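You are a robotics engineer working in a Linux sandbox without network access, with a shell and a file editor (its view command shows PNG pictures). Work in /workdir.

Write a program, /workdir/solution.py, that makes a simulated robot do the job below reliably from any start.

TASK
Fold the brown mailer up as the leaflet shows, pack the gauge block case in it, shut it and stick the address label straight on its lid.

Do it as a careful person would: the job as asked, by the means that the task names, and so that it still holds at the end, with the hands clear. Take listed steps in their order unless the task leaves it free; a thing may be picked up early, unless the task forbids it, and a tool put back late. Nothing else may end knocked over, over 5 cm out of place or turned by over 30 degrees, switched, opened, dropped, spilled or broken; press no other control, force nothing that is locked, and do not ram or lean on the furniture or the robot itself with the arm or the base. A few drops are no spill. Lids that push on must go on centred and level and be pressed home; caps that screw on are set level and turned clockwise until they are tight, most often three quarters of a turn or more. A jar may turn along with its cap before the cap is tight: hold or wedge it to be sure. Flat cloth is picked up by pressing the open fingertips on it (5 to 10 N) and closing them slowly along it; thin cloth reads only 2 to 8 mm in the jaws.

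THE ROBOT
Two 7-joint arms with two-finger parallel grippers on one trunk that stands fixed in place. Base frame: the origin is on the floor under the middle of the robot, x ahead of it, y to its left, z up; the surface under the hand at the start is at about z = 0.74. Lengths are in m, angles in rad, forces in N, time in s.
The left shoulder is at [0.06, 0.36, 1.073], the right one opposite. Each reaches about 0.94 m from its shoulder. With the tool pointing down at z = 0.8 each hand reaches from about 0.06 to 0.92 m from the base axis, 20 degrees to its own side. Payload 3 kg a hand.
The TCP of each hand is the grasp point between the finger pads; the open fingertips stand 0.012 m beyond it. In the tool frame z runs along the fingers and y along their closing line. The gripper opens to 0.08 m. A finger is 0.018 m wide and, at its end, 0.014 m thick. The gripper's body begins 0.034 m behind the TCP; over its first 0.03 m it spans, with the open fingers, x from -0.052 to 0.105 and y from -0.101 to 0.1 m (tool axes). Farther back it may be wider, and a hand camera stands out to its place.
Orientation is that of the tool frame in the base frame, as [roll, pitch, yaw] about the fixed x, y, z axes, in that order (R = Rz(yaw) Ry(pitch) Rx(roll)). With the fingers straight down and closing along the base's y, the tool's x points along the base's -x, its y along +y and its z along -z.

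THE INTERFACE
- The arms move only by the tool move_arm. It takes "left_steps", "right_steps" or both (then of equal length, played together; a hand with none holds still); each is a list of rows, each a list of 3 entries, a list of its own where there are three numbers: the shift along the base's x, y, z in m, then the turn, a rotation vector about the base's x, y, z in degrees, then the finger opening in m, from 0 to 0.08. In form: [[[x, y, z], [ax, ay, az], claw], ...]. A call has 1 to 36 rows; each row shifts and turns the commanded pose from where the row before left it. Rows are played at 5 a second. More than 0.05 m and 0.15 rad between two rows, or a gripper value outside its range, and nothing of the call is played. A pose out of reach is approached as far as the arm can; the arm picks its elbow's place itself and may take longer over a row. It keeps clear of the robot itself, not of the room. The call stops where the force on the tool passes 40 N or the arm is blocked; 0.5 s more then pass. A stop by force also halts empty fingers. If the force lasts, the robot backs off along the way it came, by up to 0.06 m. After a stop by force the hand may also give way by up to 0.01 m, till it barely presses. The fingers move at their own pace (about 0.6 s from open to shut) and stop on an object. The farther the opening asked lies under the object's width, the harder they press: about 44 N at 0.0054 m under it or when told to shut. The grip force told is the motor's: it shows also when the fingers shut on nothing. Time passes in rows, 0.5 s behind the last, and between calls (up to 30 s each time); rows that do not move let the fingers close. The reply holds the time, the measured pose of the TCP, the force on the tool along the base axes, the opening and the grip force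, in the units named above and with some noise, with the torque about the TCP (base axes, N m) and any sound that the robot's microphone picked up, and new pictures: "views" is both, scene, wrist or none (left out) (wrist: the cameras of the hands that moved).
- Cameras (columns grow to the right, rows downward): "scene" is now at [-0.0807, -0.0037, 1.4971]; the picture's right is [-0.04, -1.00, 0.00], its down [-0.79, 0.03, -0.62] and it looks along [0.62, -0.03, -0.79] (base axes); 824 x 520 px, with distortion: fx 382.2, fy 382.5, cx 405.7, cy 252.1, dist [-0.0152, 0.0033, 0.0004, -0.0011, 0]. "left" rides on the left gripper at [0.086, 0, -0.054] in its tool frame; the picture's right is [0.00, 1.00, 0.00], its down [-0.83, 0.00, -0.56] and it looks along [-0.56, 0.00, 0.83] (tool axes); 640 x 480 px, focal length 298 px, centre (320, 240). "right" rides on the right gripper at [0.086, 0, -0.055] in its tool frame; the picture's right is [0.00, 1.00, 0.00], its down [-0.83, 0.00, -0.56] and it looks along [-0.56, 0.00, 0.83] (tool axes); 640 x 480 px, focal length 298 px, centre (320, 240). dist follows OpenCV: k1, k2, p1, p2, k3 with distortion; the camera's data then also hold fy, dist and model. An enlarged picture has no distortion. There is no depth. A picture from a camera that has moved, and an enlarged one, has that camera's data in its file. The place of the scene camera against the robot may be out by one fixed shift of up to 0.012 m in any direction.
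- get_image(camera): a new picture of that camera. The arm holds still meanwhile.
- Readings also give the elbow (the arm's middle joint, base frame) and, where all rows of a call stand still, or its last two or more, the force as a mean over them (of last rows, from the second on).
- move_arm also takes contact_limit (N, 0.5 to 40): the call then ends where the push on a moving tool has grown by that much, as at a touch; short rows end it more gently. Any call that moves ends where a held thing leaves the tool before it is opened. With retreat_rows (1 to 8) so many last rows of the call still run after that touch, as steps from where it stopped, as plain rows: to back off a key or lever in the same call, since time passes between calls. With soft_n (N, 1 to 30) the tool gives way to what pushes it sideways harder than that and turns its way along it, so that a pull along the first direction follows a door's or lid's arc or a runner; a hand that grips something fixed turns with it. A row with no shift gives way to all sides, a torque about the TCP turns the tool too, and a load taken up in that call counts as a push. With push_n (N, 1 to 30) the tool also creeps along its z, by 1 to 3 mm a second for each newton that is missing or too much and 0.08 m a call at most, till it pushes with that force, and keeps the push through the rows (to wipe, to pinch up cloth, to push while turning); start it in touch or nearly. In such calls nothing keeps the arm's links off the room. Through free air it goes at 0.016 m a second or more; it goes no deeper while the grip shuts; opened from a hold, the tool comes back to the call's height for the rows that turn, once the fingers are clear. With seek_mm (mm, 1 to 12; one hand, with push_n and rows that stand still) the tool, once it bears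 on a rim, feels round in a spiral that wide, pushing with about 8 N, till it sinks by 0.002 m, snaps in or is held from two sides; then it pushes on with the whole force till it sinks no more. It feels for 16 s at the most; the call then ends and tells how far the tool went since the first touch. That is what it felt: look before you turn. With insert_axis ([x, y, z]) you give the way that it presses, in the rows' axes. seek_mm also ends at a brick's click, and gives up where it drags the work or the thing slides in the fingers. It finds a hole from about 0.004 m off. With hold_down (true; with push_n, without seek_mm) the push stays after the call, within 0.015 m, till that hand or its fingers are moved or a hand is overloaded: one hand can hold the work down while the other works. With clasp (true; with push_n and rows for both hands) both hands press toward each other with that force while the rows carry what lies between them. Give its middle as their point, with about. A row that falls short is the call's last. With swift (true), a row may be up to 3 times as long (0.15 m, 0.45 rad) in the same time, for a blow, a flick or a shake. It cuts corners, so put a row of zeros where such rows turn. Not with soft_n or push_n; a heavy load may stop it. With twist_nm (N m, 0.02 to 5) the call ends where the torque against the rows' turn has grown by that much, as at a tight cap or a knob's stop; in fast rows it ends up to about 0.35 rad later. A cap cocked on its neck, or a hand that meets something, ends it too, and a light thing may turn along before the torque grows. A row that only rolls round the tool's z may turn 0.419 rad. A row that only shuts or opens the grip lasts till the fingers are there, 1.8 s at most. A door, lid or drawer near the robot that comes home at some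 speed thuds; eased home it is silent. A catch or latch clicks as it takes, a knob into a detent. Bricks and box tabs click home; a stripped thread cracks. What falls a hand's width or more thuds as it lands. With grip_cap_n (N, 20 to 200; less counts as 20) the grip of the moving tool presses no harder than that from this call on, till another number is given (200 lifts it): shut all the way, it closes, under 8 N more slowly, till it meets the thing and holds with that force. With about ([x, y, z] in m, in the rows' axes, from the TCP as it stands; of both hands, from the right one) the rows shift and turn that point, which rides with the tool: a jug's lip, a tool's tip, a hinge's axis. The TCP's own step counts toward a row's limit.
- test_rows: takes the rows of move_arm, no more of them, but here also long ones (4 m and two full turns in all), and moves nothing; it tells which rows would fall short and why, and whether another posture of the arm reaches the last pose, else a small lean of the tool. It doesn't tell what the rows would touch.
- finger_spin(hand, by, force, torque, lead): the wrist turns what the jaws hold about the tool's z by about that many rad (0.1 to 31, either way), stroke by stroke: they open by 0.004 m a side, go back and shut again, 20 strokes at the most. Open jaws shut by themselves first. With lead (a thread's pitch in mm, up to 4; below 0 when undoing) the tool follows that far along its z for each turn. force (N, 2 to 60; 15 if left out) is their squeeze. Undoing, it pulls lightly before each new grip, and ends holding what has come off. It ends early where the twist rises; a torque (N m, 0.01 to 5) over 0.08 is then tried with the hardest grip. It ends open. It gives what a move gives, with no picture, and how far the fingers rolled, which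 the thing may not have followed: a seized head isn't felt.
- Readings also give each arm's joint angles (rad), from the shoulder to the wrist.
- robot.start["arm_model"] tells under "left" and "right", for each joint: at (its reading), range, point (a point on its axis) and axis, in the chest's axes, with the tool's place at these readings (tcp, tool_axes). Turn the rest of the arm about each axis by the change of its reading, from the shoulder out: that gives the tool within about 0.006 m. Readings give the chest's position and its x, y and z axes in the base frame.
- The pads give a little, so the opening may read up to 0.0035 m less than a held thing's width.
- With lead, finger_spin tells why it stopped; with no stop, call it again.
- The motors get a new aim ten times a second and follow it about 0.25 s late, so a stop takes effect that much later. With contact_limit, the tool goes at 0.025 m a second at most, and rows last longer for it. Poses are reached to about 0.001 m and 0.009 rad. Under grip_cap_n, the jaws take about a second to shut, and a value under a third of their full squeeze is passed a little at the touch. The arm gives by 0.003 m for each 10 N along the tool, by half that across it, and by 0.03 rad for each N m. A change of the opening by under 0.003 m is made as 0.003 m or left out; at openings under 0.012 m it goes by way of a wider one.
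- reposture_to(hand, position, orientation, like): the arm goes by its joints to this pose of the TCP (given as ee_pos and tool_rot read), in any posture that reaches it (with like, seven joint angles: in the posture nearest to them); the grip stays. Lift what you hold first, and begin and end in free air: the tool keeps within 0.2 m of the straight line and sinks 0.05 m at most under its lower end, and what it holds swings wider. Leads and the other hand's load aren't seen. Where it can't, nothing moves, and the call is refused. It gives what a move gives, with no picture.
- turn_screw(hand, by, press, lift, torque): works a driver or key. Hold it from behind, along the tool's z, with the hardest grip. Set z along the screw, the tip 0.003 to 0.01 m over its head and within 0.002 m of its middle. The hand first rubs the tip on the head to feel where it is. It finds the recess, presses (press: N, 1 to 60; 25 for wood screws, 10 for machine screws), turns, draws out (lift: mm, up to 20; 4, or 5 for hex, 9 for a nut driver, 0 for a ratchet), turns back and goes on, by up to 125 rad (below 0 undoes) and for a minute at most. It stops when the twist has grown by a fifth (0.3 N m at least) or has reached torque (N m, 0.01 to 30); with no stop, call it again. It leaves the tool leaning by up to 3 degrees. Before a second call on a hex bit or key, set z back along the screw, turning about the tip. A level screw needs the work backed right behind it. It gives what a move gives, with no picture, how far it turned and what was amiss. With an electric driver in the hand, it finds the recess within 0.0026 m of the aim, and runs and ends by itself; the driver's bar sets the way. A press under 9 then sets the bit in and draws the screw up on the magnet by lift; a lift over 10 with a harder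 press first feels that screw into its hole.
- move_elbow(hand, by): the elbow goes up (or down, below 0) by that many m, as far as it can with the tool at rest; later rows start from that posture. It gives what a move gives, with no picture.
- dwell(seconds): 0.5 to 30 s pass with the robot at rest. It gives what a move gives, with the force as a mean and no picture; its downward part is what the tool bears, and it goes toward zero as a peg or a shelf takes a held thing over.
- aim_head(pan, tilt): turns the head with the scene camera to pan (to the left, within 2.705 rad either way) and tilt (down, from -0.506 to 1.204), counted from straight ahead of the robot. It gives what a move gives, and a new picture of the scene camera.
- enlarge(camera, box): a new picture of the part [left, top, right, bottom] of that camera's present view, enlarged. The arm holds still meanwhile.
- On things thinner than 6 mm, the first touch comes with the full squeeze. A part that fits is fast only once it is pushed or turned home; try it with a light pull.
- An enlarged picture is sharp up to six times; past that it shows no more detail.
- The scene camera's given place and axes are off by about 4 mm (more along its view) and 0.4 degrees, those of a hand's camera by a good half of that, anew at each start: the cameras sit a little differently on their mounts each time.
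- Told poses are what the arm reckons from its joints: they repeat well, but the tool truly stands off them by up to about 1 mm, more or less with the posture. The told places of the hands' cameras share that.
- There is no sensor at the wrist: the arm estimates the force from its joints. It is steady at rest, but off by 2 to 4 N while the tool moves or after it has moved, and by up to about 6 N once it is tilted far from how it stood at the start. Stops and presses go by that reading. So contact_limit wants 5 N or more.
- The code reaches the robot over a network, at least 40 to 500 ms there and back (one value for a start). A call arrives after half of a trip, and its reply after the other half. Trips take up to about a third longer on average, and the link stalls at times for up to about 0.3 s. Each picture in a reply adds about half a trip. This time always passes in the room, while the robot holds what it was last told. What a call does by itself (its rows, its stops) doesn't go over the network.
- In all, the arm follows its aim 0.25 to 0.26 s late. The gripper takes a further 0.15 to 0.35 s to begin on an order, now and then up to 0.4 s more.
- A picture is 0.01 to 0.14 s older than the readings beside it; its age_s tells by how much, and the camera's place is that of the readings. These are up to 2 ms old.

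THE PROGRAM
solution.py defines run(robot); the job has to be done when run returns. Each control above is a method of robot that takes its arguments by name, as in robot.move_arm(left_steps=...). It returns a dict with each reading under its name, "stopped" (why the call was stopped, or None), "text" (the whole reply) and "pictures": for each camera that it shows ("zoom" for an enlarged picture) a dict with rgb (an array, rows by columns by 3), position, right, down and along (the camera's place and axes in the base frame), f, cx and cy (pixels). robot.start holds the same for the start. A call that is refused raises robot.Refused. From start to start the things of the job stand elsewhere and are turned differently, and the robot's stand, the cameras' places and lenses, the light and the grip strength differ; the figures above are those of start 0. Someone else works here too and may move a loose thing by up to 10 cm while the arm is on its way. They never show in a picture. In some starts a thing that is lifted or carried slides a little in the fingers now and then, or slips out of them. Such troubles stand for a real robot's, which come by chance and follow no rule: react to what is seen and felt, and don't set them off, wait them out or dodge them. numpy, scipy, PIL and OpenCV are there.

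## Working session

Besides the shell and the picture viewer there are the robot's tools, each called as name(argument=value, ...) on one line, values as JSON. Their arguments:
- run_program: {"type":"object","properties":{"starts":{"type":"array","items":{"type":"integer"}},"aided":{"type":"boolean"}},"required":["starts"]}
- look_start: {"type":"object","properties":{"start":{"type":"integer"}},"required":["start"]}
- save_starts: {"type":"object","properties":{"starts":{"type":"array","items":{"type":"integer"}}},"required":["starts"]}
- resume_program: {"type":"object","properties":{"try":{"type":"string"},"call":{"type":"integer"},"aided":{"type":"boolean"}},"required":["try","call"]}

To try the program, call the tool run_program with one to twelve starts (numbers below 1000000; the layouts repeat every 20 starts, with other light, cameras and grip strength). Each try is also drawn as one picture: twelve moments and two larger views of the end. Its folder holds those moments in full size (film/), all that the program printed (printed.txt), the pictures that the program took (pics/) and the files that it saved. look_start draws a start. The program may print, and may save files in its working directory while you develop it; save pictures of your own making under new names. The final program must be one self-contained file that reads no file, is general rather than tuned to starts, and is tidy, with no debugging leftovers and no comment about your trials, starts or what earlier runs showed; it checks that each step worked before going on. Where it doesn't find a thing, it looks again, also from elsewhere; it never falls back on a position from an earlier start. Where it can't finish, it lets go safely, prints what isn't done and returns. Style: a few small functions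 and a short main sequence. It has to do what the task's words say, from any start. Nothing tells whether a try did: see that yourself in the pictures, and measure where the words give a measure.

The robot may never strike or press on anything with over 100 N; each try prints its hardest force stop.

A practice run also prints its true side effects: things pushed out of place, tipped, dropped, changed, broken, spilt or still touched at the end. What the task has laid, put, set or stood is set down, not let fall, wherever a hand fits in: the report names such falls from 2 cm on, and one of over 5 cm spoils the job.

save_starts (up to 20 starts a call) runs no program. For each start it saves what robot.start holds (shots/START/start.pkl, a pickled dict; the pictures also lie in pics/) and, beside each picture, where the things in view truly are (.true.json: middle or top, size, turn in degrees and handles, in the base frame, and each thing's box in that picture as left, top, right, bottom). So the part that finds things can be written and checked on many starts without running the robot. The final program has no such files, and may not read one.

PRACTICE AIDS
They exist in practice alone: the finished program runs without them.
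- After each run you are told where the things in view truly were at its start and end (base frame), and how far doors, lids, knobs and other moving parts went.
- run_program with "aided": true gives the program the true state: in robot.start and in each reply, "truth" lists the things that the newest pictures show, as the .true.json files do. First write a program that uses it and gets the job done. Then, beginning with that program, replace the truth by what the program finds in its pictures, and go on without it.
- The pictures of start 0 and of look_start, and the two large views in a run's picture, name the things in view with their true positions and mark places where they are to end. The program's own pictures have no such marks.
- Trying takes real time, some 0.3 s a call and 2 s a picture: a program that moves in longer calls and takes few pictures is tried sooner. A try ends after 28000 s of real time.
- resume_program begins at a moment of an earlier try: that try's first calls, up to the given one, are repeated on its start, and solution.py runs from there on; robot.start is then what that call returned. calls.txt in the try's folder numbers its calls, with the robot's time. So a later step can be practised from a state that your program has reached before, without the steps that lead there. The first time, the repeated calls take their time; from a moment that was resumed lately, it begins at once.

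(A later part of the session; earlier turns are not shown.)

View /workdir/dev/m.png

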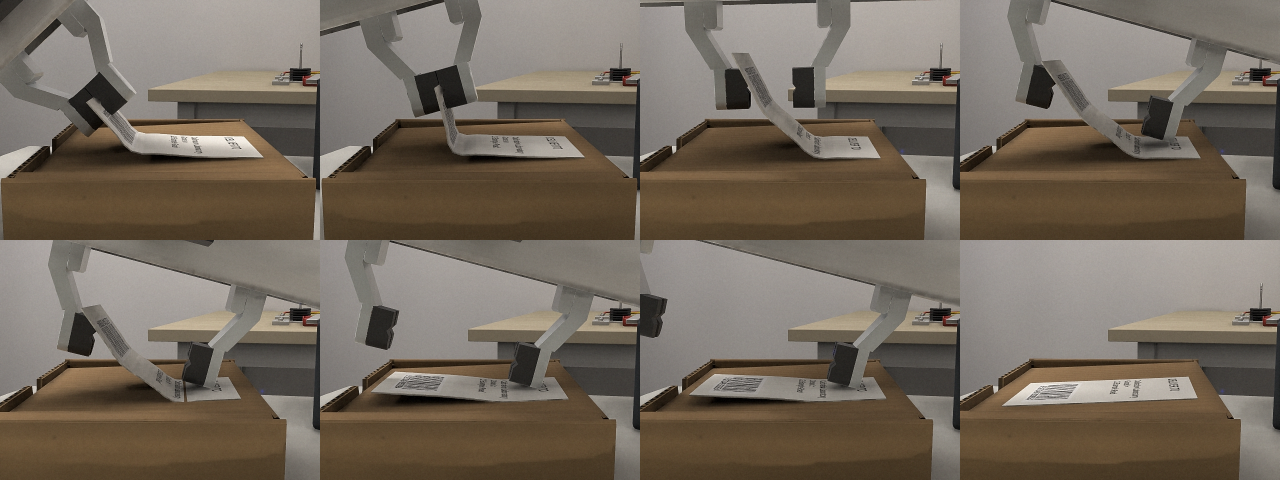

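```bash
cd /workdir; wc -l src/*.py; cat src/00_head.py src/10_model.py src/20_arms.py
```

```text
  120 src/00_head.py
  106 src/10_model.py
  205 src/20_arms.py
  126 src/30_eyes.py
   91 src/32_fit.py
   70 src/35_room.py
  121 src/40_fold.py
  185 src/45_job.py
  191 src/50_steps.py
  141 src/55_place.py
  217 src/60_pack.py
   68 src/70_main.py
 1641 total
"""Folds the brown mailer, packs the gauge block case in it, shuts it and labels it.

Lengths are in mm, heights count from the table top and angles are in degrees. Hand paths are
given in the frame of the thing worked on. The mailer's frame sits in the middle of its floor,
with x to its right (side +1) and y toward its lid.
"""
import re
from collections import namedtuple
from contextlib import suppress
from functools import partial
from itertools import product

import cv2
import numpy as np
from scipy import ndimage
from scipy.optimize import least_squares
from scipy.spatial.transform import Rotation

TABLE_TOP = np.array([0, 0, 0.74])
LEFT, RIGHT = -1, 1
HANDS = {LEFT: "left", RIGHT: "right"}
UP = np.array([0.0, 0.0, 1.0])
FINGERTIP, FINGER_WIDTH, FINGER_THICKNESS = 12, 18, 13.8
HOVER = 260


class Trouble(Exception):
    """A step did not go as planned."""


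class OutOfReach(Trouble):
    """An arm cannot take a pose."""


# ---------------------------------------------------------------- geometry

def to_mm(position):
    return (np.array(position) - TABLE_TOP) * 1000


def turn(axis, angle):
    return Rotation.from_euler(axis, angle, degrees=True)


def heading(angle):
    return np.array([np.cos(np.radians(angle)), np.sin(np.radians(angle)), 0 * angle])


def sweep(start, stop, step):
    """Values from start to stop, both included, at most step apart."""
    return np.linspace(start, stop, int(np.ceil(abs(stop - start) / step)) + 1)


def grid(*axes):
    return np.stack(np.meshgrid(*axes, indexing="ij"), -1).reshape(-1, len(axes)).astype(float)


class Pose(namedtuple("Pose", "p R opening", defaults=(None,))):
    """A hand's TCP, orientation and opening (None leaves the opening as it is)."""

    def moved(self, x=0, y=0, z=0):
        return self._replace(p=self.p + [x, y, z])

    def backed(self, distance):
        return self._replace(p=self.p - self.R.apply([0, 0, distance]))

    def raised(self, height):
        return self.moved(z=max(0, height - self.p[2]))

    def opened(self, opening):
        return self._replace(opening=opening)


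def between(start, end, step, swing):
    """Poses after start up to end, at most step mm and swing rad apart."""
    spin = (end.R * start.R.inv()).as_rotvec()
    count = max(np.linalg.norm(end.p - start.p) / step, np.linalg.norm(spin) / swing)
    return [Pose(start.p + share * (end.p - start.p), Rotation.from_rotvec(share * spin) * start.R, end.opening)
            for share in sweep(0, 1, 1 / max(count - 1e-3, 1))[1:]]


class Frame:
    """Where a thing stands on the table; its place is (x, y, yaw)."""

    def __init__(self, x=0.0, y=0.0, yaw=0.0):
        self.place, self.origin, self.yaw, self.R = np.array([x, y, yaw], float), np.array([x, y, 0.0]), yaw, turn("z", yaw)

    def point(self, p):
        return np.asarray(p, float) @ self.R.as_matrix().T + self.origin

    def local(self, p):
        return (np.asarray(p, float) - self.origin) @ self.R.as_matrix()

    def pose(self, pose):
        return Pose(self.point(pose.p), self.R * pose.R, pose.opening)


def tool(camera, toward=0, lean=0):
    """Fingers down, the hand's camera out along one heading, the hand leaning toward another."""
    return Rotation.from_rotvec(np.radians(lean) * heading(toward + 90)) * turn("z", camera) * turn("x", 180)


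def mirror(side, angle):
    """A heading given for the right side, as it is on this side."""
    return angle if side == RIGHT else 180 - angle


def tip_at(point, R, opening=0, offset=(0, 0)):
    """The pose with the fingertips' middle, or a spot offset from it in tool axes, at this point."""
    return Pose(np.array(point, float) - R.apply([*offset, FINGERTIP]), R, opening)


def against(point, normal, R, opening=0, finger=0, depth=0):
    """The pose in which the fingertips (or finger -1 or 1 alone) lie against a surface at this point."""
    m = R.inv().apply(normal)
    half = FINGER_THICKNESS / 2 if finger else FINGER_THICKNESS + opening / 2
    gap = FINGER_WIDTH / 2 * abs(m[0]) + half * abs(m[1]) + max(0, depth * m[2])
    return tip_at(point + gap * normal, R, opening, (0, finger * (opening + FINGER_THICKNESS) / 2))


# ---------------------------------------------------------------- shapes

CARD = 2.8
Panel = namedtuple("Panel", "parent hinge axis outline")


def both_sides(half):
    return half + [(-x, y) for x, y in half[::-1]]


def both_ends(half):
    return half + [(x, -y) for x, y in half[::-1]]


def mailer_panels():
    """The blank's panels, each hinged on an earlier one; a fold of 0 is flat, 90 is square.

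    The floor's own angle tells how far the mailer has rocked back onto its lid.
    """
    panels = {
        "floor": Panel(None, (0, 52.5), (-1, 0), both_sides([(87, -52.5), (87, 52.5)])),
        "front": Panel("floor", (0, -52.5), (-1, 0), both_sides([(12, -101.6), (86, -101.6), (86, -52.5)])),
        "back": Panel("floor", (0, 52.5), (1, 0), both_sides([(86, 52.5), (86, 102.4)])),
        "lid": Panel("back", (0, 101.3), (1, 0), both_sides([(78, 101.3), (78, 204.7)])),
        "tuck": Panel("lid", (0, 203.3), (1, 0), both_sides(
            [(73, 203.3), (73, 226), (70.2, 236.6), (62.4, 244.6), (51.5, 247.4)])),
    }
    ear = [(85, 55.6), (130, 55.6), (134.3, 59.6), (134.3, 84), (109, 98.8), (85, 100.2)]
    for side, name in HANDS.items():
        for part, parent, hinge, outline in (
                ("back ear", "back", 85, ear),
                ("front ear", "front", 85, [(x, -y) for x, y in ear]),
                ("wall", "floor", 88, both_ends([(88, 54.3), (138.7, 54.3)])),
                ("rim", f"{name} wall", 137.3, both_ends([(137.3, 50.5), (144, 50.5)])),
                ("liner", f"{name} rim", 144, both_ends([(144, 50.3), (192.4, 47.2)])),
                ("wing", "lid", 77, [(77, 104.7), (84, 106), (91, 110), (98, 116), (105, 124.5), (111.5, 135),
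                                     (118, 148), (118, 183.8), (77, 197.8)])):
            panels[f"{name} {part}"] = Panel(parent, (side * hinge, 0), (0, -side), [(side * x, y) for x, y in outline])
    return panels


PANELS = mailer_panels()


def slab(outline, bottom, top):
    """Corners of a flat piece: [corner, face, xyz]."""
    return np.array([[(x, y, bottom), (x, y, top)] for x, y in outline], float)


def block(length, width, bottom, top):
    return slab(both_sides([(length / 2, -width / 2), (length / 2, width / 2)]), bottom, top)


def panel_poses(folds):
    """Each panel's turn and shift out of the flat blank, with the creases folded by these angles."""
    bends = Rotation.from_rotvec([np.radians(folds.get(name, 0)) * np.array([*panel.axis, 0]) for name, panel in PANELS.items()])
    poses = {}
    for (name, panel), bend in zip(PANELS.items(), bends.as_matrix()):
        hinge = np.array([*panel.hinge, CARD / 2])
        matrix, shift = poses.get(panel.parent, (np.eye(3), np.zeros(3)))
        poses[name] = matrix @ bend, matrix @ (hinge - bend @ hinge) + shift
    return poses


def mailer_shape(folds):
    return {name: slab(PANELS[name].outline, 0, CARD) @ matrix.T + shift for name, (matrix, shift) in panel_poses(folds).items()}


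def blank_map():
    """For each square mm of the flat blank (counted from -256), its panel's number from 1 on."""
    chart = np.zeros((512, 512), np.uint8)
    for number, panel in enumerate(PANELS.values(), 1):
        cv2.fillPoly(chart, [np.int32(np.round(panel.outline))[:, ::-1] + 256], number)
    return chart


def blank_edges():
    """Spots 5 mm apart along the blank's cut edges and rims, and the index of the panel of each."""
    spots = []
    for index, (name, panel) in enumerate(PANELS.items()):
        corners = np.array(panel.outline)
        hinges = [other for other in PANELS.values() if other.parent == name or other is panel]
        for start, end in zip(corners, np.roll(corners, -1, 0)):
            for spot in np.linspace(start, end, int(np.linalg.norm(end - start) / 5) + 1, endpoint=False):
                if min(abs((spot - other.hinge) @ other.axis[::-1]) for other in hinges) > 2:
                    spots.append((*spot, CARD / 2, index))
    return np.array(spots)[:, :3], np.int32(spots)[:, 3]


BLANK_MAP, (EDGE_SPOTS, EDGE_PANELS) = blank_map(), blank_edges()
CASE = block(135, 52, 0, 24)
LID_TOP, FEEDER_TOP = 52.6, 75
FEEDER = block(120, 118, 0, FEEDER_TOP) + [0, 43, 0]
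LABEL = block(60, 80, FEEDER_TOP, FEEDER_TOP + 0.3)


def hand_hulls(opening):
    """Convex parts of a gripper with its camera and wrist, in the tool frame."""
    reach = opening / 2
    fingers = [np.r_[grid([-9, 9], [s * reach, s * (reach + 14)], [12]),
                     grid([-10, 10], [s * (reach + 10), s * (reach + 26)], [-34])] for s in HANDS]
    body = np.r_[grid([-15, 15], [-92, 92], [-34]), grid([-24, 24], [-101, 101], [-48, -100])]
    camera = np.array([(x, y, z) for x, z in ((76, -62), (94, -49), (112, -73), (94, -86), (30, -100)) for y in (-20, 20)])
    return fingers + [body, camera, grid([-52, 30], [-18, 18], [-45, -90]), grid([-45, 45], [-45, 45], [-105, -260])]


# ---------------------------------------------------------------- moving

class Link:
    """The robot, its latest readings and its two hands."""

    def __init__(self, robot):
        self.robot, self.state, self.clicks = robot, robot.start, 0
        self.mover = None
        self.hands = {side: Hand(self, side) for side in HANDS}

    def call(self, control, **arguments):
        try:
            self.state = {**self.state, **getattr(self.robot, control)(**arguments)}
        except self.robot.Refused as refusal:
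            raise OutOfReach(f"{control} was refused: {refusal}") from None
        self.clicks += sum(line.count("click") for line in self.state["text"].splitlines() if "heard" in line)
        return self.state

    def wait(self, seconds):
        self.call("dwell", seconds=seconds)

    def play(self, paths, step=40, yielding=False, **options):
        """Moves the hands together through their poses, by at most step mm a row.

        With yielding, card that gives way between the fingers does not end the move.
        """
        plans = {hand: hand.plan(poses, step) for hand, poses in paths.items()}
        done, length, self.mover = 0, max(map(len, plans.values())), next(iter(plans))
        while done < length:
            rows = {f"{hand.name}_steps": [hand.row(plan[min(k, len(plan) - 1)]) for k in range(done, length)[:36]]
                    for hand, plan in plans.items()}
            try:
                reply = self.call("move_arm", **rows, **options)
                for line in reply["text"].splitlines():
                    if "out of reach" in line:
                        raise OutOfReach(line)
                if reply["stopped"]:
                    raise Trouble(reply["stopped"])
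                done += 36
            except Trouble as trouble:
                plans = {hand: plans.get(hand, [hand.aim]) for hand in self.hands.values()}
                self.wait(0.5)
                for hand in plans:
                    hand.aim = hand.measured().opened(hand.aim.opening)
                if not (yielding and "left the tool" in str(trouble)):
                    raise
                done += max(int(re.search(r"row (\d+)", str(trouble))[1]) - 1, 1)


class Hand:
    """One arm. Its poses are given in the frame that it was last prepared for."""

    def __init__(self, link, side):
        self.link, self.side, self.name = link, side, HANDS[side]
        self.model = link.robot.start["arm_model"][self.name]
        self.frame, self.aim, self.laden = Frame(), self.measured(), False

    def reading(self, name):
        return np.array(self.link.state[f"{self.name}_{name}"])

    def measured(self):
        return Pose(to_mm(self.reading("ee_pos")), Rotation.from_euler("xyz", self.reading("tool_rot")),
                    1000 * float(self.reading("gripper_width")))

    def force(self):
        return self.frame.R.inv().apply(self.reading("contact_force"))

    @property
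    def here(self):
        return Pose(self.frame.local(self.aim.p), self.frame.R.inv() * self.aim.R)

    def plan(self, poses, step):
        """The way through these poses in the base frame, one pose a row."""
        plan = [self.aim]
        for pose in poses:
            opening = min(plan[-1].opening if pose.opening is None else pose.opening, 80)
            plan += between(plan[-1], self.frame.pose(pose.opened(opening)), step, 0.12)
        return plan[1:]

    def row(self, pose):
        last, self.aim = self.aim, pose
        return [((pose.p - last.p) / 1000).tolist(), (pose.R * last.R.inv()).as_rotvec(degrees=True).tolist(),
                float(pose.opening) / 1000]

    def go(self, *poses, step=40, **options):
        self.link.play({self: poses}, step, **options)

    def jaws(self, opening, rows=2, **options):
        self.go(*[self.here.opened(opening)] * rows, **options)

    def chain(self, angles):
        """For each set of joint angles: TCP and elbow (m, base frame), tool axes and Jacobian."""
        matrix, shift = np.tile(np.eye(3), (len(angles), 1, 1)), np.tile(self.link.state["chest position"], (len(angles), 1))
        joints, axes = [], []
        for angle, point, axis in zip((angles - self.model["at"]).T, self.model["point"], self.model["axis"]):
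            joints.append(matrix @ point + shift)
            axes.append(matrix @ axis)
            cross, angle = np.cross(np.eye(3), axis), angle[:, None, None]
            matrix = matrix @ (np.eye(3) + np.sin(angle) * cross + (1 - np.cos(angle)) * (cross @ cross))
            shift = joints[-1] - matrix @ point
        tcp, joints, axes = matrix @ self.model["tcp"] + shift, np.stack(joints, 1), np.stack(axes, 1)
        jacobian = np.concatenate([np.cross(axes, tcp[:, None] - joints), axes], 2).transpose(0, 2, 1)
        return tcp, joints[:, 3], matrix @ np.transpose(self.model["tool_axes"]), jacobian

    def steer(self, angles, turns, origins, pose, damping=1e-5):
        """One step toward the pose in each frame, as the arm would take it, and how easy it is there (1 is ample)."""
        tcp, elbow, axes, jacobian = self.chain(angles)
        shift, wanted = (turns @ pose.p + origins) / 1000 + TABLE_TOP - tcp, turns @ pose.R.as_matrix()
        miss = np.c_[shift, np.cross(axes, wanted, axis=1).sum(2) / 2]
        inverse = np.linalg.inv(jacobian @ jacobian.transpose(0, 2, 1) + damping * np.eye(6))
        change = (jacobian.transpose(0, 2, 1) @ (inverse @ miss[..., None]))[..., 0]
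        low, high = np.transpose(self.model["range"])
        ease = np.min([np.minimum(angles - low, high - angles).min(1) / 0.3, np.trace(inverse, axis1=1, axis2=2) ** -0.5 / 0.06,
                       (-self.side * elbow[:, 1] - 0.2) / 0.15, (elbow[:, 2] - 1.0) / 0.1, (2.95 - angles[:, 3]) / 0.3,
                       2 - np.linalg.norm(shift, axis=1) / 0.01 - np.linalg.norm(wanted - axes, axis=(1, 2)) / 0.08], axis=0)
        return angles + change / np.maximum(1, np.abs(change).max(1, keepdims=True) / 0.3), ease

    def postures(self, places, path, fineness=2):
        """For the path at each place: the joint angles from which it is followed most easily, and that ease."""
        seeds = np.array([[-0.2 - 1.2 * out, 0.3 + 1.2 * out, 0.4 + 1.2 * out, 2.4, wrist, 1, spin]
                          for out in sweep(0, 1, 0.125) for spin in (-2.8, -1.5, 0, 1.4)
                          for wrist in (-1.5 * out, -2.6, 2.5)[:3 if len(places) == 1 else 1]])
        spots, angles = np.repeat(places, len(seeds), 0), np.tile(seeds, (len(places), 1))
        frames = Rotation.from_rotvec(np.outer(np.radians(spots[:, 2]), UP)).as_matrix(), spots * [1, 1, 0]
        for damping in [1e-3] * 15 + [1e-5] * 5:
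            angles, ease = self.steer(angles, *frames, path[0], damping)
        first = angles
        for start, end in zip(path, path[1:]):
            for pose in between(start, end, 50 / fineness, 0.2 / fineness):
                angles, now = self.steer(self.steer(angles, *frames, pose)[0], *frames, pose)
                ease = np.minimum(ease, now)
        merit = np.minimum(ease, 1.2) - 0.01 * np.abs(first - self.reading("joint angles")).sum(1)
        best = merit.reshape(len(places), -1).argmax(1) + len(seeds) * np.arange(len(places))
        return first[best], ease[best]

    def prepare(self, frame, path, out=0):
        """Brings the hand high over the path's start (and out to its side), ready to follow the path."""
        self.rise()
        self.frame = frame
        hover = path[0].raised(HOVER).moved(x=self.side * out)
        angles, _ = self.postures([frame.place], [hover, path[0].raised(HOVER), *path])
        self.jaws(path[0].opening, 1)
        goal = frame.pose(hover)
        self.link.call("reposture_to", hand=self.name, position=(goal.p / 1000 + TABLE_TOP).tolist(),
                       orientation=goal.R.as_euler("xyz").tolist(), like=angles[0].tolist())
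        self.aim = self.measured().opened(path[0].opening)

    def park(self, x=400, y=None):
        """Goes up and out to the hand's own side, the camera looking back inward."""
        outward, spot = -90 * self.side, np.array([x, -420 * self.side if y is None else y, 300])
        self.prepare(Frame(), [Pose(spot, tool(outward, outward, 20), 0 if self.laden else 80)])

    def rise(self):
        """Goes straight up; at the limits of its reach the hand gives way toward an easier place."""
        easy = self.frame.local([480, -300 * self.side, HOVER])
        for share in (0, 0.15, 0.4):
            if self.aim.p[2] < HOVER - 5:
                with suppress(OutOfReach):
                    top = self.here.raised(HOVER)
                    self.go(top.moved(*share * (easy - top.p)), step=30)

    def descend(self, pose):
        self.go(pose.raised(self.here.p[2]), pose)

    def reach(self, pose):
        """Comes down and then in along the fingers."""
        self.descend(pose.backed(60))
        self.go(pose, step=15)

    def press(self, pose, force, drag=(0, 0)):
        """Holds down what the fingertips just touch in this pose, pulling it sideways with drag (N)."""
        self.descend(pose.moved(z=4))
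        self.go(pose.moved(z=2), step=1)
        free = self.force()
        self.go(pose.moved(z=-3), step=1)
        for _ in range(4):
            excess = self.force() - free - [-drag[0], -drag[1], force]
            if abs(excess[2]) < 2:
                return
            self.go(self.here.moved(*np.clip(0.28 * excess, -4, 4)), step=1)
        if excess[2] < -force / 2:
            raise Trouble("there is nothing under the fingers")

    def feel_table(self, pose):
        """By how much the table lies above the fingertips in this pose; -2 beyond its edge."""
        self.descend(pose.moved(z=5))
        self.go(pose.moved(z=3), step=1)
        free = self.force()
        self.go(pose.moved(z=-3), step=0.7)
        return self.measured().p[2] - pose.p[2] if (self.force() - free)[2] > 3 else -2

    def pinch(self, pose, sink):
        """Takes an upright piece of card and leans on it a little."""
        self.reach(pose)
        self.jaws(0)
        if not 0.5 < self.measured().opening < 8:
            raise Trouble("the card is not between the fingers")
        self.go(self.here.moved(z=-sink), step=1)

    def let_go(self, sink):
        self.go(self.here.moved(z=sink))
        self.jaws(30)
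        self.go(self.here.backed(60), step=15)
```

```bash
cd /workdir; cat src/30_eyes.py src/32_fit.py
```

```text
# ---------------------------------------------------------------- seeing

def sample(image, pixels, outside=0.0):
    """The image's values at these places, interpolated."""
    flat = (pixels.reshape(-1, 2) - 0.5).astype(np.float32)
    rows = np.resize(flat, (-(-len(flat) // 1000), 1000, 2))
    values = cv2.remap(image, rows, None, cv2.INTER_LINEAR, borderValue=outside)
    return values.reshape(-1)[:len(flat)].reshape(pixels.shape[:-1])


def ramp(value, low, high):
    return np.clip((value - low) / (high - low), 0, 1)


class View:
    """A picture, the camera that took it and what its colours look like."""

    def __init__(self, camera, picture, errors):
        self.camera, self.picture, self.errors = camera, picture, errors
        self.eye = to_mm(picture["position"])
        self.axes = np.array([picture["right"], picture["down"], picture["along"]])
        colour = np.log(cv2.GaussianBlur(picture["rgb"].astype(np.float32), (0, 0), 0.8) + 8)
        grey = (np.ptp(colour, axis=2) < 0.25) & (colour[..., 1] > np.percentile(colour[..., 1], 30))
        red, green, blue = np.moveaxis(colour - np.median(colour[grey], axis=0), 2, 0)
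        self.light, self.warm = green, red - blue
        self.card = ramp(self.warm, 0.2, 0.35) * ramp(red - green, 0.5, 0.4)
        self.maroon = ramp(red - green, 0.35, 0.5) * ramp(green - blue, -0.05, 0.05)
        self.yellow = ramp(green - blue, 0.1, 0.2) * ramp(green, -0.3, -0.1)
        self.dark, self.white = ramp(green, -0.5, -0.8), ramp(green, -0.4, -0.1) * ramp(self.warm, 0.25, 0.15)
        self.pale = blue - 0.5 * red
        slope = np.hypot(*np.gradient(green))
        self.edges = cv2.GaussianBlur(ramp(slope, 0.02, 0.08), (0, 0), 1.2)
        self.hidden = np.zeros(green.shape, np.float32)

    def project(self, points, error=None):
        """Pixels of these points; error is the camera's shift and turn on its mount."""
        error = self.errors[self.camera] if error is None else error
        axes = Rotation.from_rotvec(np.radians(error[3:])).as_matrix() @ self.axes
        rays = (points - self.eye) @ axes.T - error[:3]
        flat = rays[..., :2] / np.maximum(rays[..., 2:], 5)
        k1, k2 = self.picture.get("dist", (0, 0))[:2]
        radius = np.minimum((flat ** 2).sum(-1, keepdims=True), 4)
        return flat * (1 + k1 * radius + k2 * radius ** 2) * self.picture["f"] + [self.picture["cx"], self.picture["cy"]]

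    def cover(self, outlines):
        """Mask of the convex hulls of these sets of pixels."""
        mask = np.zeros(self.hidden.shape, np.float32)
        for pixels in outlines:
            corners = np.round((np.clip(pixels.reshape(-1, 2), -1e5, 1e5) - 0.5) * 8).astype(np.int32)
            cv2.fillConvexPoly(mask, cv2.convexHull(corners), 1.0, shift=3)
        return mask

    def contour(self, slabs):
        """Places on the silhouette of projected slabs: corner, next corner, face, pixel, outward normal."""
        corners = np.concatenate(slabs)
        starts = np.cumsum([0] + [len(s) for s in slabs])
        follower = np.concatenate([np.roll(np.arange(a, b), -1) for a, b in zip(starts, starts[1:])])
        edges = np.stack([corners[follower] - corners] * 2, 2)
        counts = np.minimum(np.linalg.norm(edges[:, 0, 0], axis=1) / 5, 40).astype(int)
        index = np.repeat(np.arange(len(corners)), counts)
        share = np.concatenate([(np.arange(n) + 1) / (n + 1) for n in counts])
        pixels = corners[index][:, :, None] + share[:, None, None, None] * edges[index]
        normals = edges[index][..., ::-1] * [[1, -1], [-1, 1]]
        normals /= np.linalg.norm(normals, axis=-1, keepdims=True) + 1e-9
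        outermost = ((pixels - pixels[:, ::-1]) * normals).sum(-1) >= 0
        bare = sample(self.cover(slabs), pixels + 2.5 * normals, 1.0) < 0.2
        at, face, side = np.nonzero(outermost & bare & (sample(self.hidden, pixels, 1.0) == 0))
        return index[at], follower[index[at]], face, pixels[at, face, side], normals[at, face, side]

    def edge_offsets(self, pixels, normals, reach, contrast):
        """How far out along each normal the contrast rises most; nan where there is no edge."""
        steps = np.arange(-reach - 1, reach + 1.1, 0.5)
        profile = sample(contrast, pixels[:, None] + steps[:, None] * normals[:, None], np.nan)
        rise = np.nan_to_num(profile[:, 4:] - profile[:, :-4])
        steps = steps[2:-2]
        best = np.argmax((rise * np.exp(-0.7 * (steps / reach) ** 2))[:, 1:-1], axis=1) + 1
        before, peak, after = (rise[np.arange(len(best)), best + k] for k in (-1, 0, 1))
        between = np.clip(0.25 * (after - before) / np.maximum(2 * peak - before - after, 1e-6), -0.5, 0.5)
        return np.where(peak > 0.06, steps[best] + between, np.nan)


def match(views, predict, guess, spread, reaches=(8, 4, 2.5), contrast=lambda view: view.pale):
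    """Adjusts guess until the silhouettes predict(guess), one per view, lie on the edges seen.

    Returns the result and the share of the silhouette that then lies on an edge.
    """
    values = guess = np.array(guess, float)
    for reach in reaches:
        seen = []
        for view, slabs in zip(views, predict(values)):
            first, second, face, pixels, normals = view.contour(slabs)
            offsets = view.edge_offsets(pixels, normals, reach, contrast(view))
            seen.append((first, second, face, pixels + offsets[:, None] * normals))

        def distances(values):
            parts = []
            for slabs, (first, second, face, pixels) in zip(predict(values), seen):
                corners = np.concatenate(slabs)
                edge, away = corners[second, face] - corners[first, face], pixels - corners[first, face]
                parts.append((edge[:, 0] * away[:, 1] - edge[:, 1] * away[:, 0]) / np.linalg.norm(edge, axis=1))
            return np.concatenate(parts)

        def misfit(step):
            off = np.nan_to_num(distances(guess + step * spread)) / (reach / 4)
            return np.r_[0.5 * np.sign(off) * np.sqrt(np.log1p(off ** 2)), step]

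        values = guess + least_squares(misfit, (values - guess) / spread, method="lm", diff_step=1e-4,
                                       xtol=1e-4, ftol=1e-4).x * spread
    close = np.abs(distances(values)) < 1.5
    return values, close.sum() / (len(close) + 10)


def search(views, marks, places, yaws):
    """The place and yaw at which the marks, (colour, points of the thing), best meet their colours."""
    best = (-1, None)
    for yaw in yaws:
        score = 0
        for colour, points in marks:
            spots = turn("z", yaw).apply(points) + np.c_[places, np.zeros(len(places))][:, None]
            for view in views:
                score += sample(getattr(view, colour), view.project(spots)).mean(1) / len(marks) / len(views)
        if score.max() > best[0]:
            best = score.max(), np.r_[places[score.argmax()], yaw]
    return best[1], best[0]


ROLLED = {"front ear": 89, "back ear": 89, "rim": 85, "liner": 95}


def placed(views, slabs, place):
    slabs = list(map(Frame(*place).point, slabs))
    return [np.split(view.project(np.concatenate(slabs)), np.cumsum([len(s) for s in slabs])[:-1]) for view in views]


def agreement(views, place, folds):
    """How well a mailer at this place, with these folds, accounts for the card and the cut edges seen (mm)."""
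    frame = Frame(*place)
    matrices, shifts = map(np.array, zip(*panel_poses(folds).values()))
    matrices, shifts = frame.R.as_matrix() @ matrices, frame.point(shifts)
    spots = (matrices[EDGE_PANELS] @ EDGE_SPOTS[..., None])[..., 0] + shifts[EDGE_PANELS]
    total = 0
    for view, outlines in zip(views, placed(views, mailer_shape(folds).values(), place)):
        eyes, flat = (view.eye - shifts)[:, None] @ matrices, (spots - shifts[:, None]) @ matrices
        share = (flat[..., 2] - CARD / 2) / (flat[..., 2] - eyes[..., 2])
        cells = np.int32((flat + share[..., None] * (eyes - flat))[..., :2].clip(-255, 255) + 256.5)
        screened = (BLANK_MAP[cells[..., 0], cells[..., 1]] == np.arange(len(PANELS))[:, None] + 1) & (share > 0.008)
        pixels = view.project(spots[~screened.any(0)])
        edges = ((sample(view.edges, pixels) - 0.3) * (1 - sample(view.hidden, pixels, 1.0))).sum()
        area = np.vdot(view.cover(outlines), (2 * view.card - 1) * (1 - view.hidden))
        total += 5 * edges + area * (np.linalg.norm(view.eye - frame.origin) / view.picture["f"]) ** 2 / 8
    return total


def climb(score, values, steps, rounds=4):
    """Pattern search for the best score, with steps that halve from round to round."""
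    values, steps = np.array(values, float), np.diag(np.array(steps, float))
    best = score(values)
    for _ in range(rounds):
        for step in [*steps] * 2:
            for way in (step, -step):
                while (better := score(values + way)) > best:
                    values, best = values + way, better
        steps /= 2
    return values, best


def card_marks(folds):
    spots = [(0.6 * s[:, 1] + 0.4 * s[:, 1].mean(0))[::max(1, len(s) // 4)] for s in mailer_shape(folds).values()]
    return [("card", np.concatenate(spots))]


def fit_place(views, place, folds):
    """The mailer's place, sought round this one."""
    found, _ = search(views, card_marks(folds), place[:2] + grid(*[sweep(-130, 130, 10)] * 2), place[2] + sweep(-42, 42, 6))
    return max((climb(lambda p: agreement(views, p, folds), start, [8, 8, 4], 3) for start in (place, found)), key=lambda fit: fit[1])


def outline_match(view, slabs):
    """By how much there is more card just inside the outline of these slabs than just outside (1 at best)."""
    cover = view.cover(map(view.project, slabs))
    inner, outer = (cv2.morphologyEx(cover, how, np.ones((41, 41))) for how in (cv2.MORPH_ERODE, cv2.MORPH_DILATE))
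    return np.subtract(*[np.average(view.card, weights=band * (1 - view.hidden) + 1e-9) for band in (cover - inner, outer - cover)])


def fit_mailer(views, place, folds, expected):
    """The mailer's place and folds after a step that should have brought about the expected folds.

    Also gives the share of its silhouette that lies on edges seen.
    """
    fits = []
    for share in (1, 0.6, 0) if expected else (1,):
        trial = {**folds, **{name: folds[name] + share * (angle - folds[name]) for name, angle in expected.items()}}
        spot, score = fit_place(views, place, trial)
        for name in expected:
            angles = sweep(-30 if "ear" in name else 0, 24 if name == "floor" else 120, 6)
            score, trial[name] = max((agreement(views, spot, {**trial, name: a}) - abs(a - trial[name]) / 2, a) for a in angles)
        fits.append((score, spot, trial))
    _, place, folds = max(fits, key=lambda fit: fit[0])
    locked = {f"{side} {part}": angle for side in HANDS.values() if folds[f"{side} wall"] > 75 for part, angle in ROLLED.items()}
    folds = {**folds, **locked}
    names = [name for name in folds if name not in locked and (name in (*expected, "front", "back") or folds[name] > 15)]
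    if 5 < folds["back"] < 40 and "floor" not in names:
        names.append("floor")
    guess = np.r_[place, [folds[name] for name in names]]

    def unpack(values):
        return values[:3], {**folds, **dict(zip(names, values[3:]))}

    def predict(values):
        place, folds = unpack(values)
        return placed(views, mailer_shape(folds).values(), place)

    values, _ = climb(lambda v: agreement(views, *unpack(v)) - 2 * np.abs(v - guess)[3:].sum(), guess, [2, 2, 1] + [4] * len(names), 3)
    values, share = match(views, predict, values, [3, 3, 1.5] + [1] * len(names), (5, 3))
    return *unpack(values), share
```

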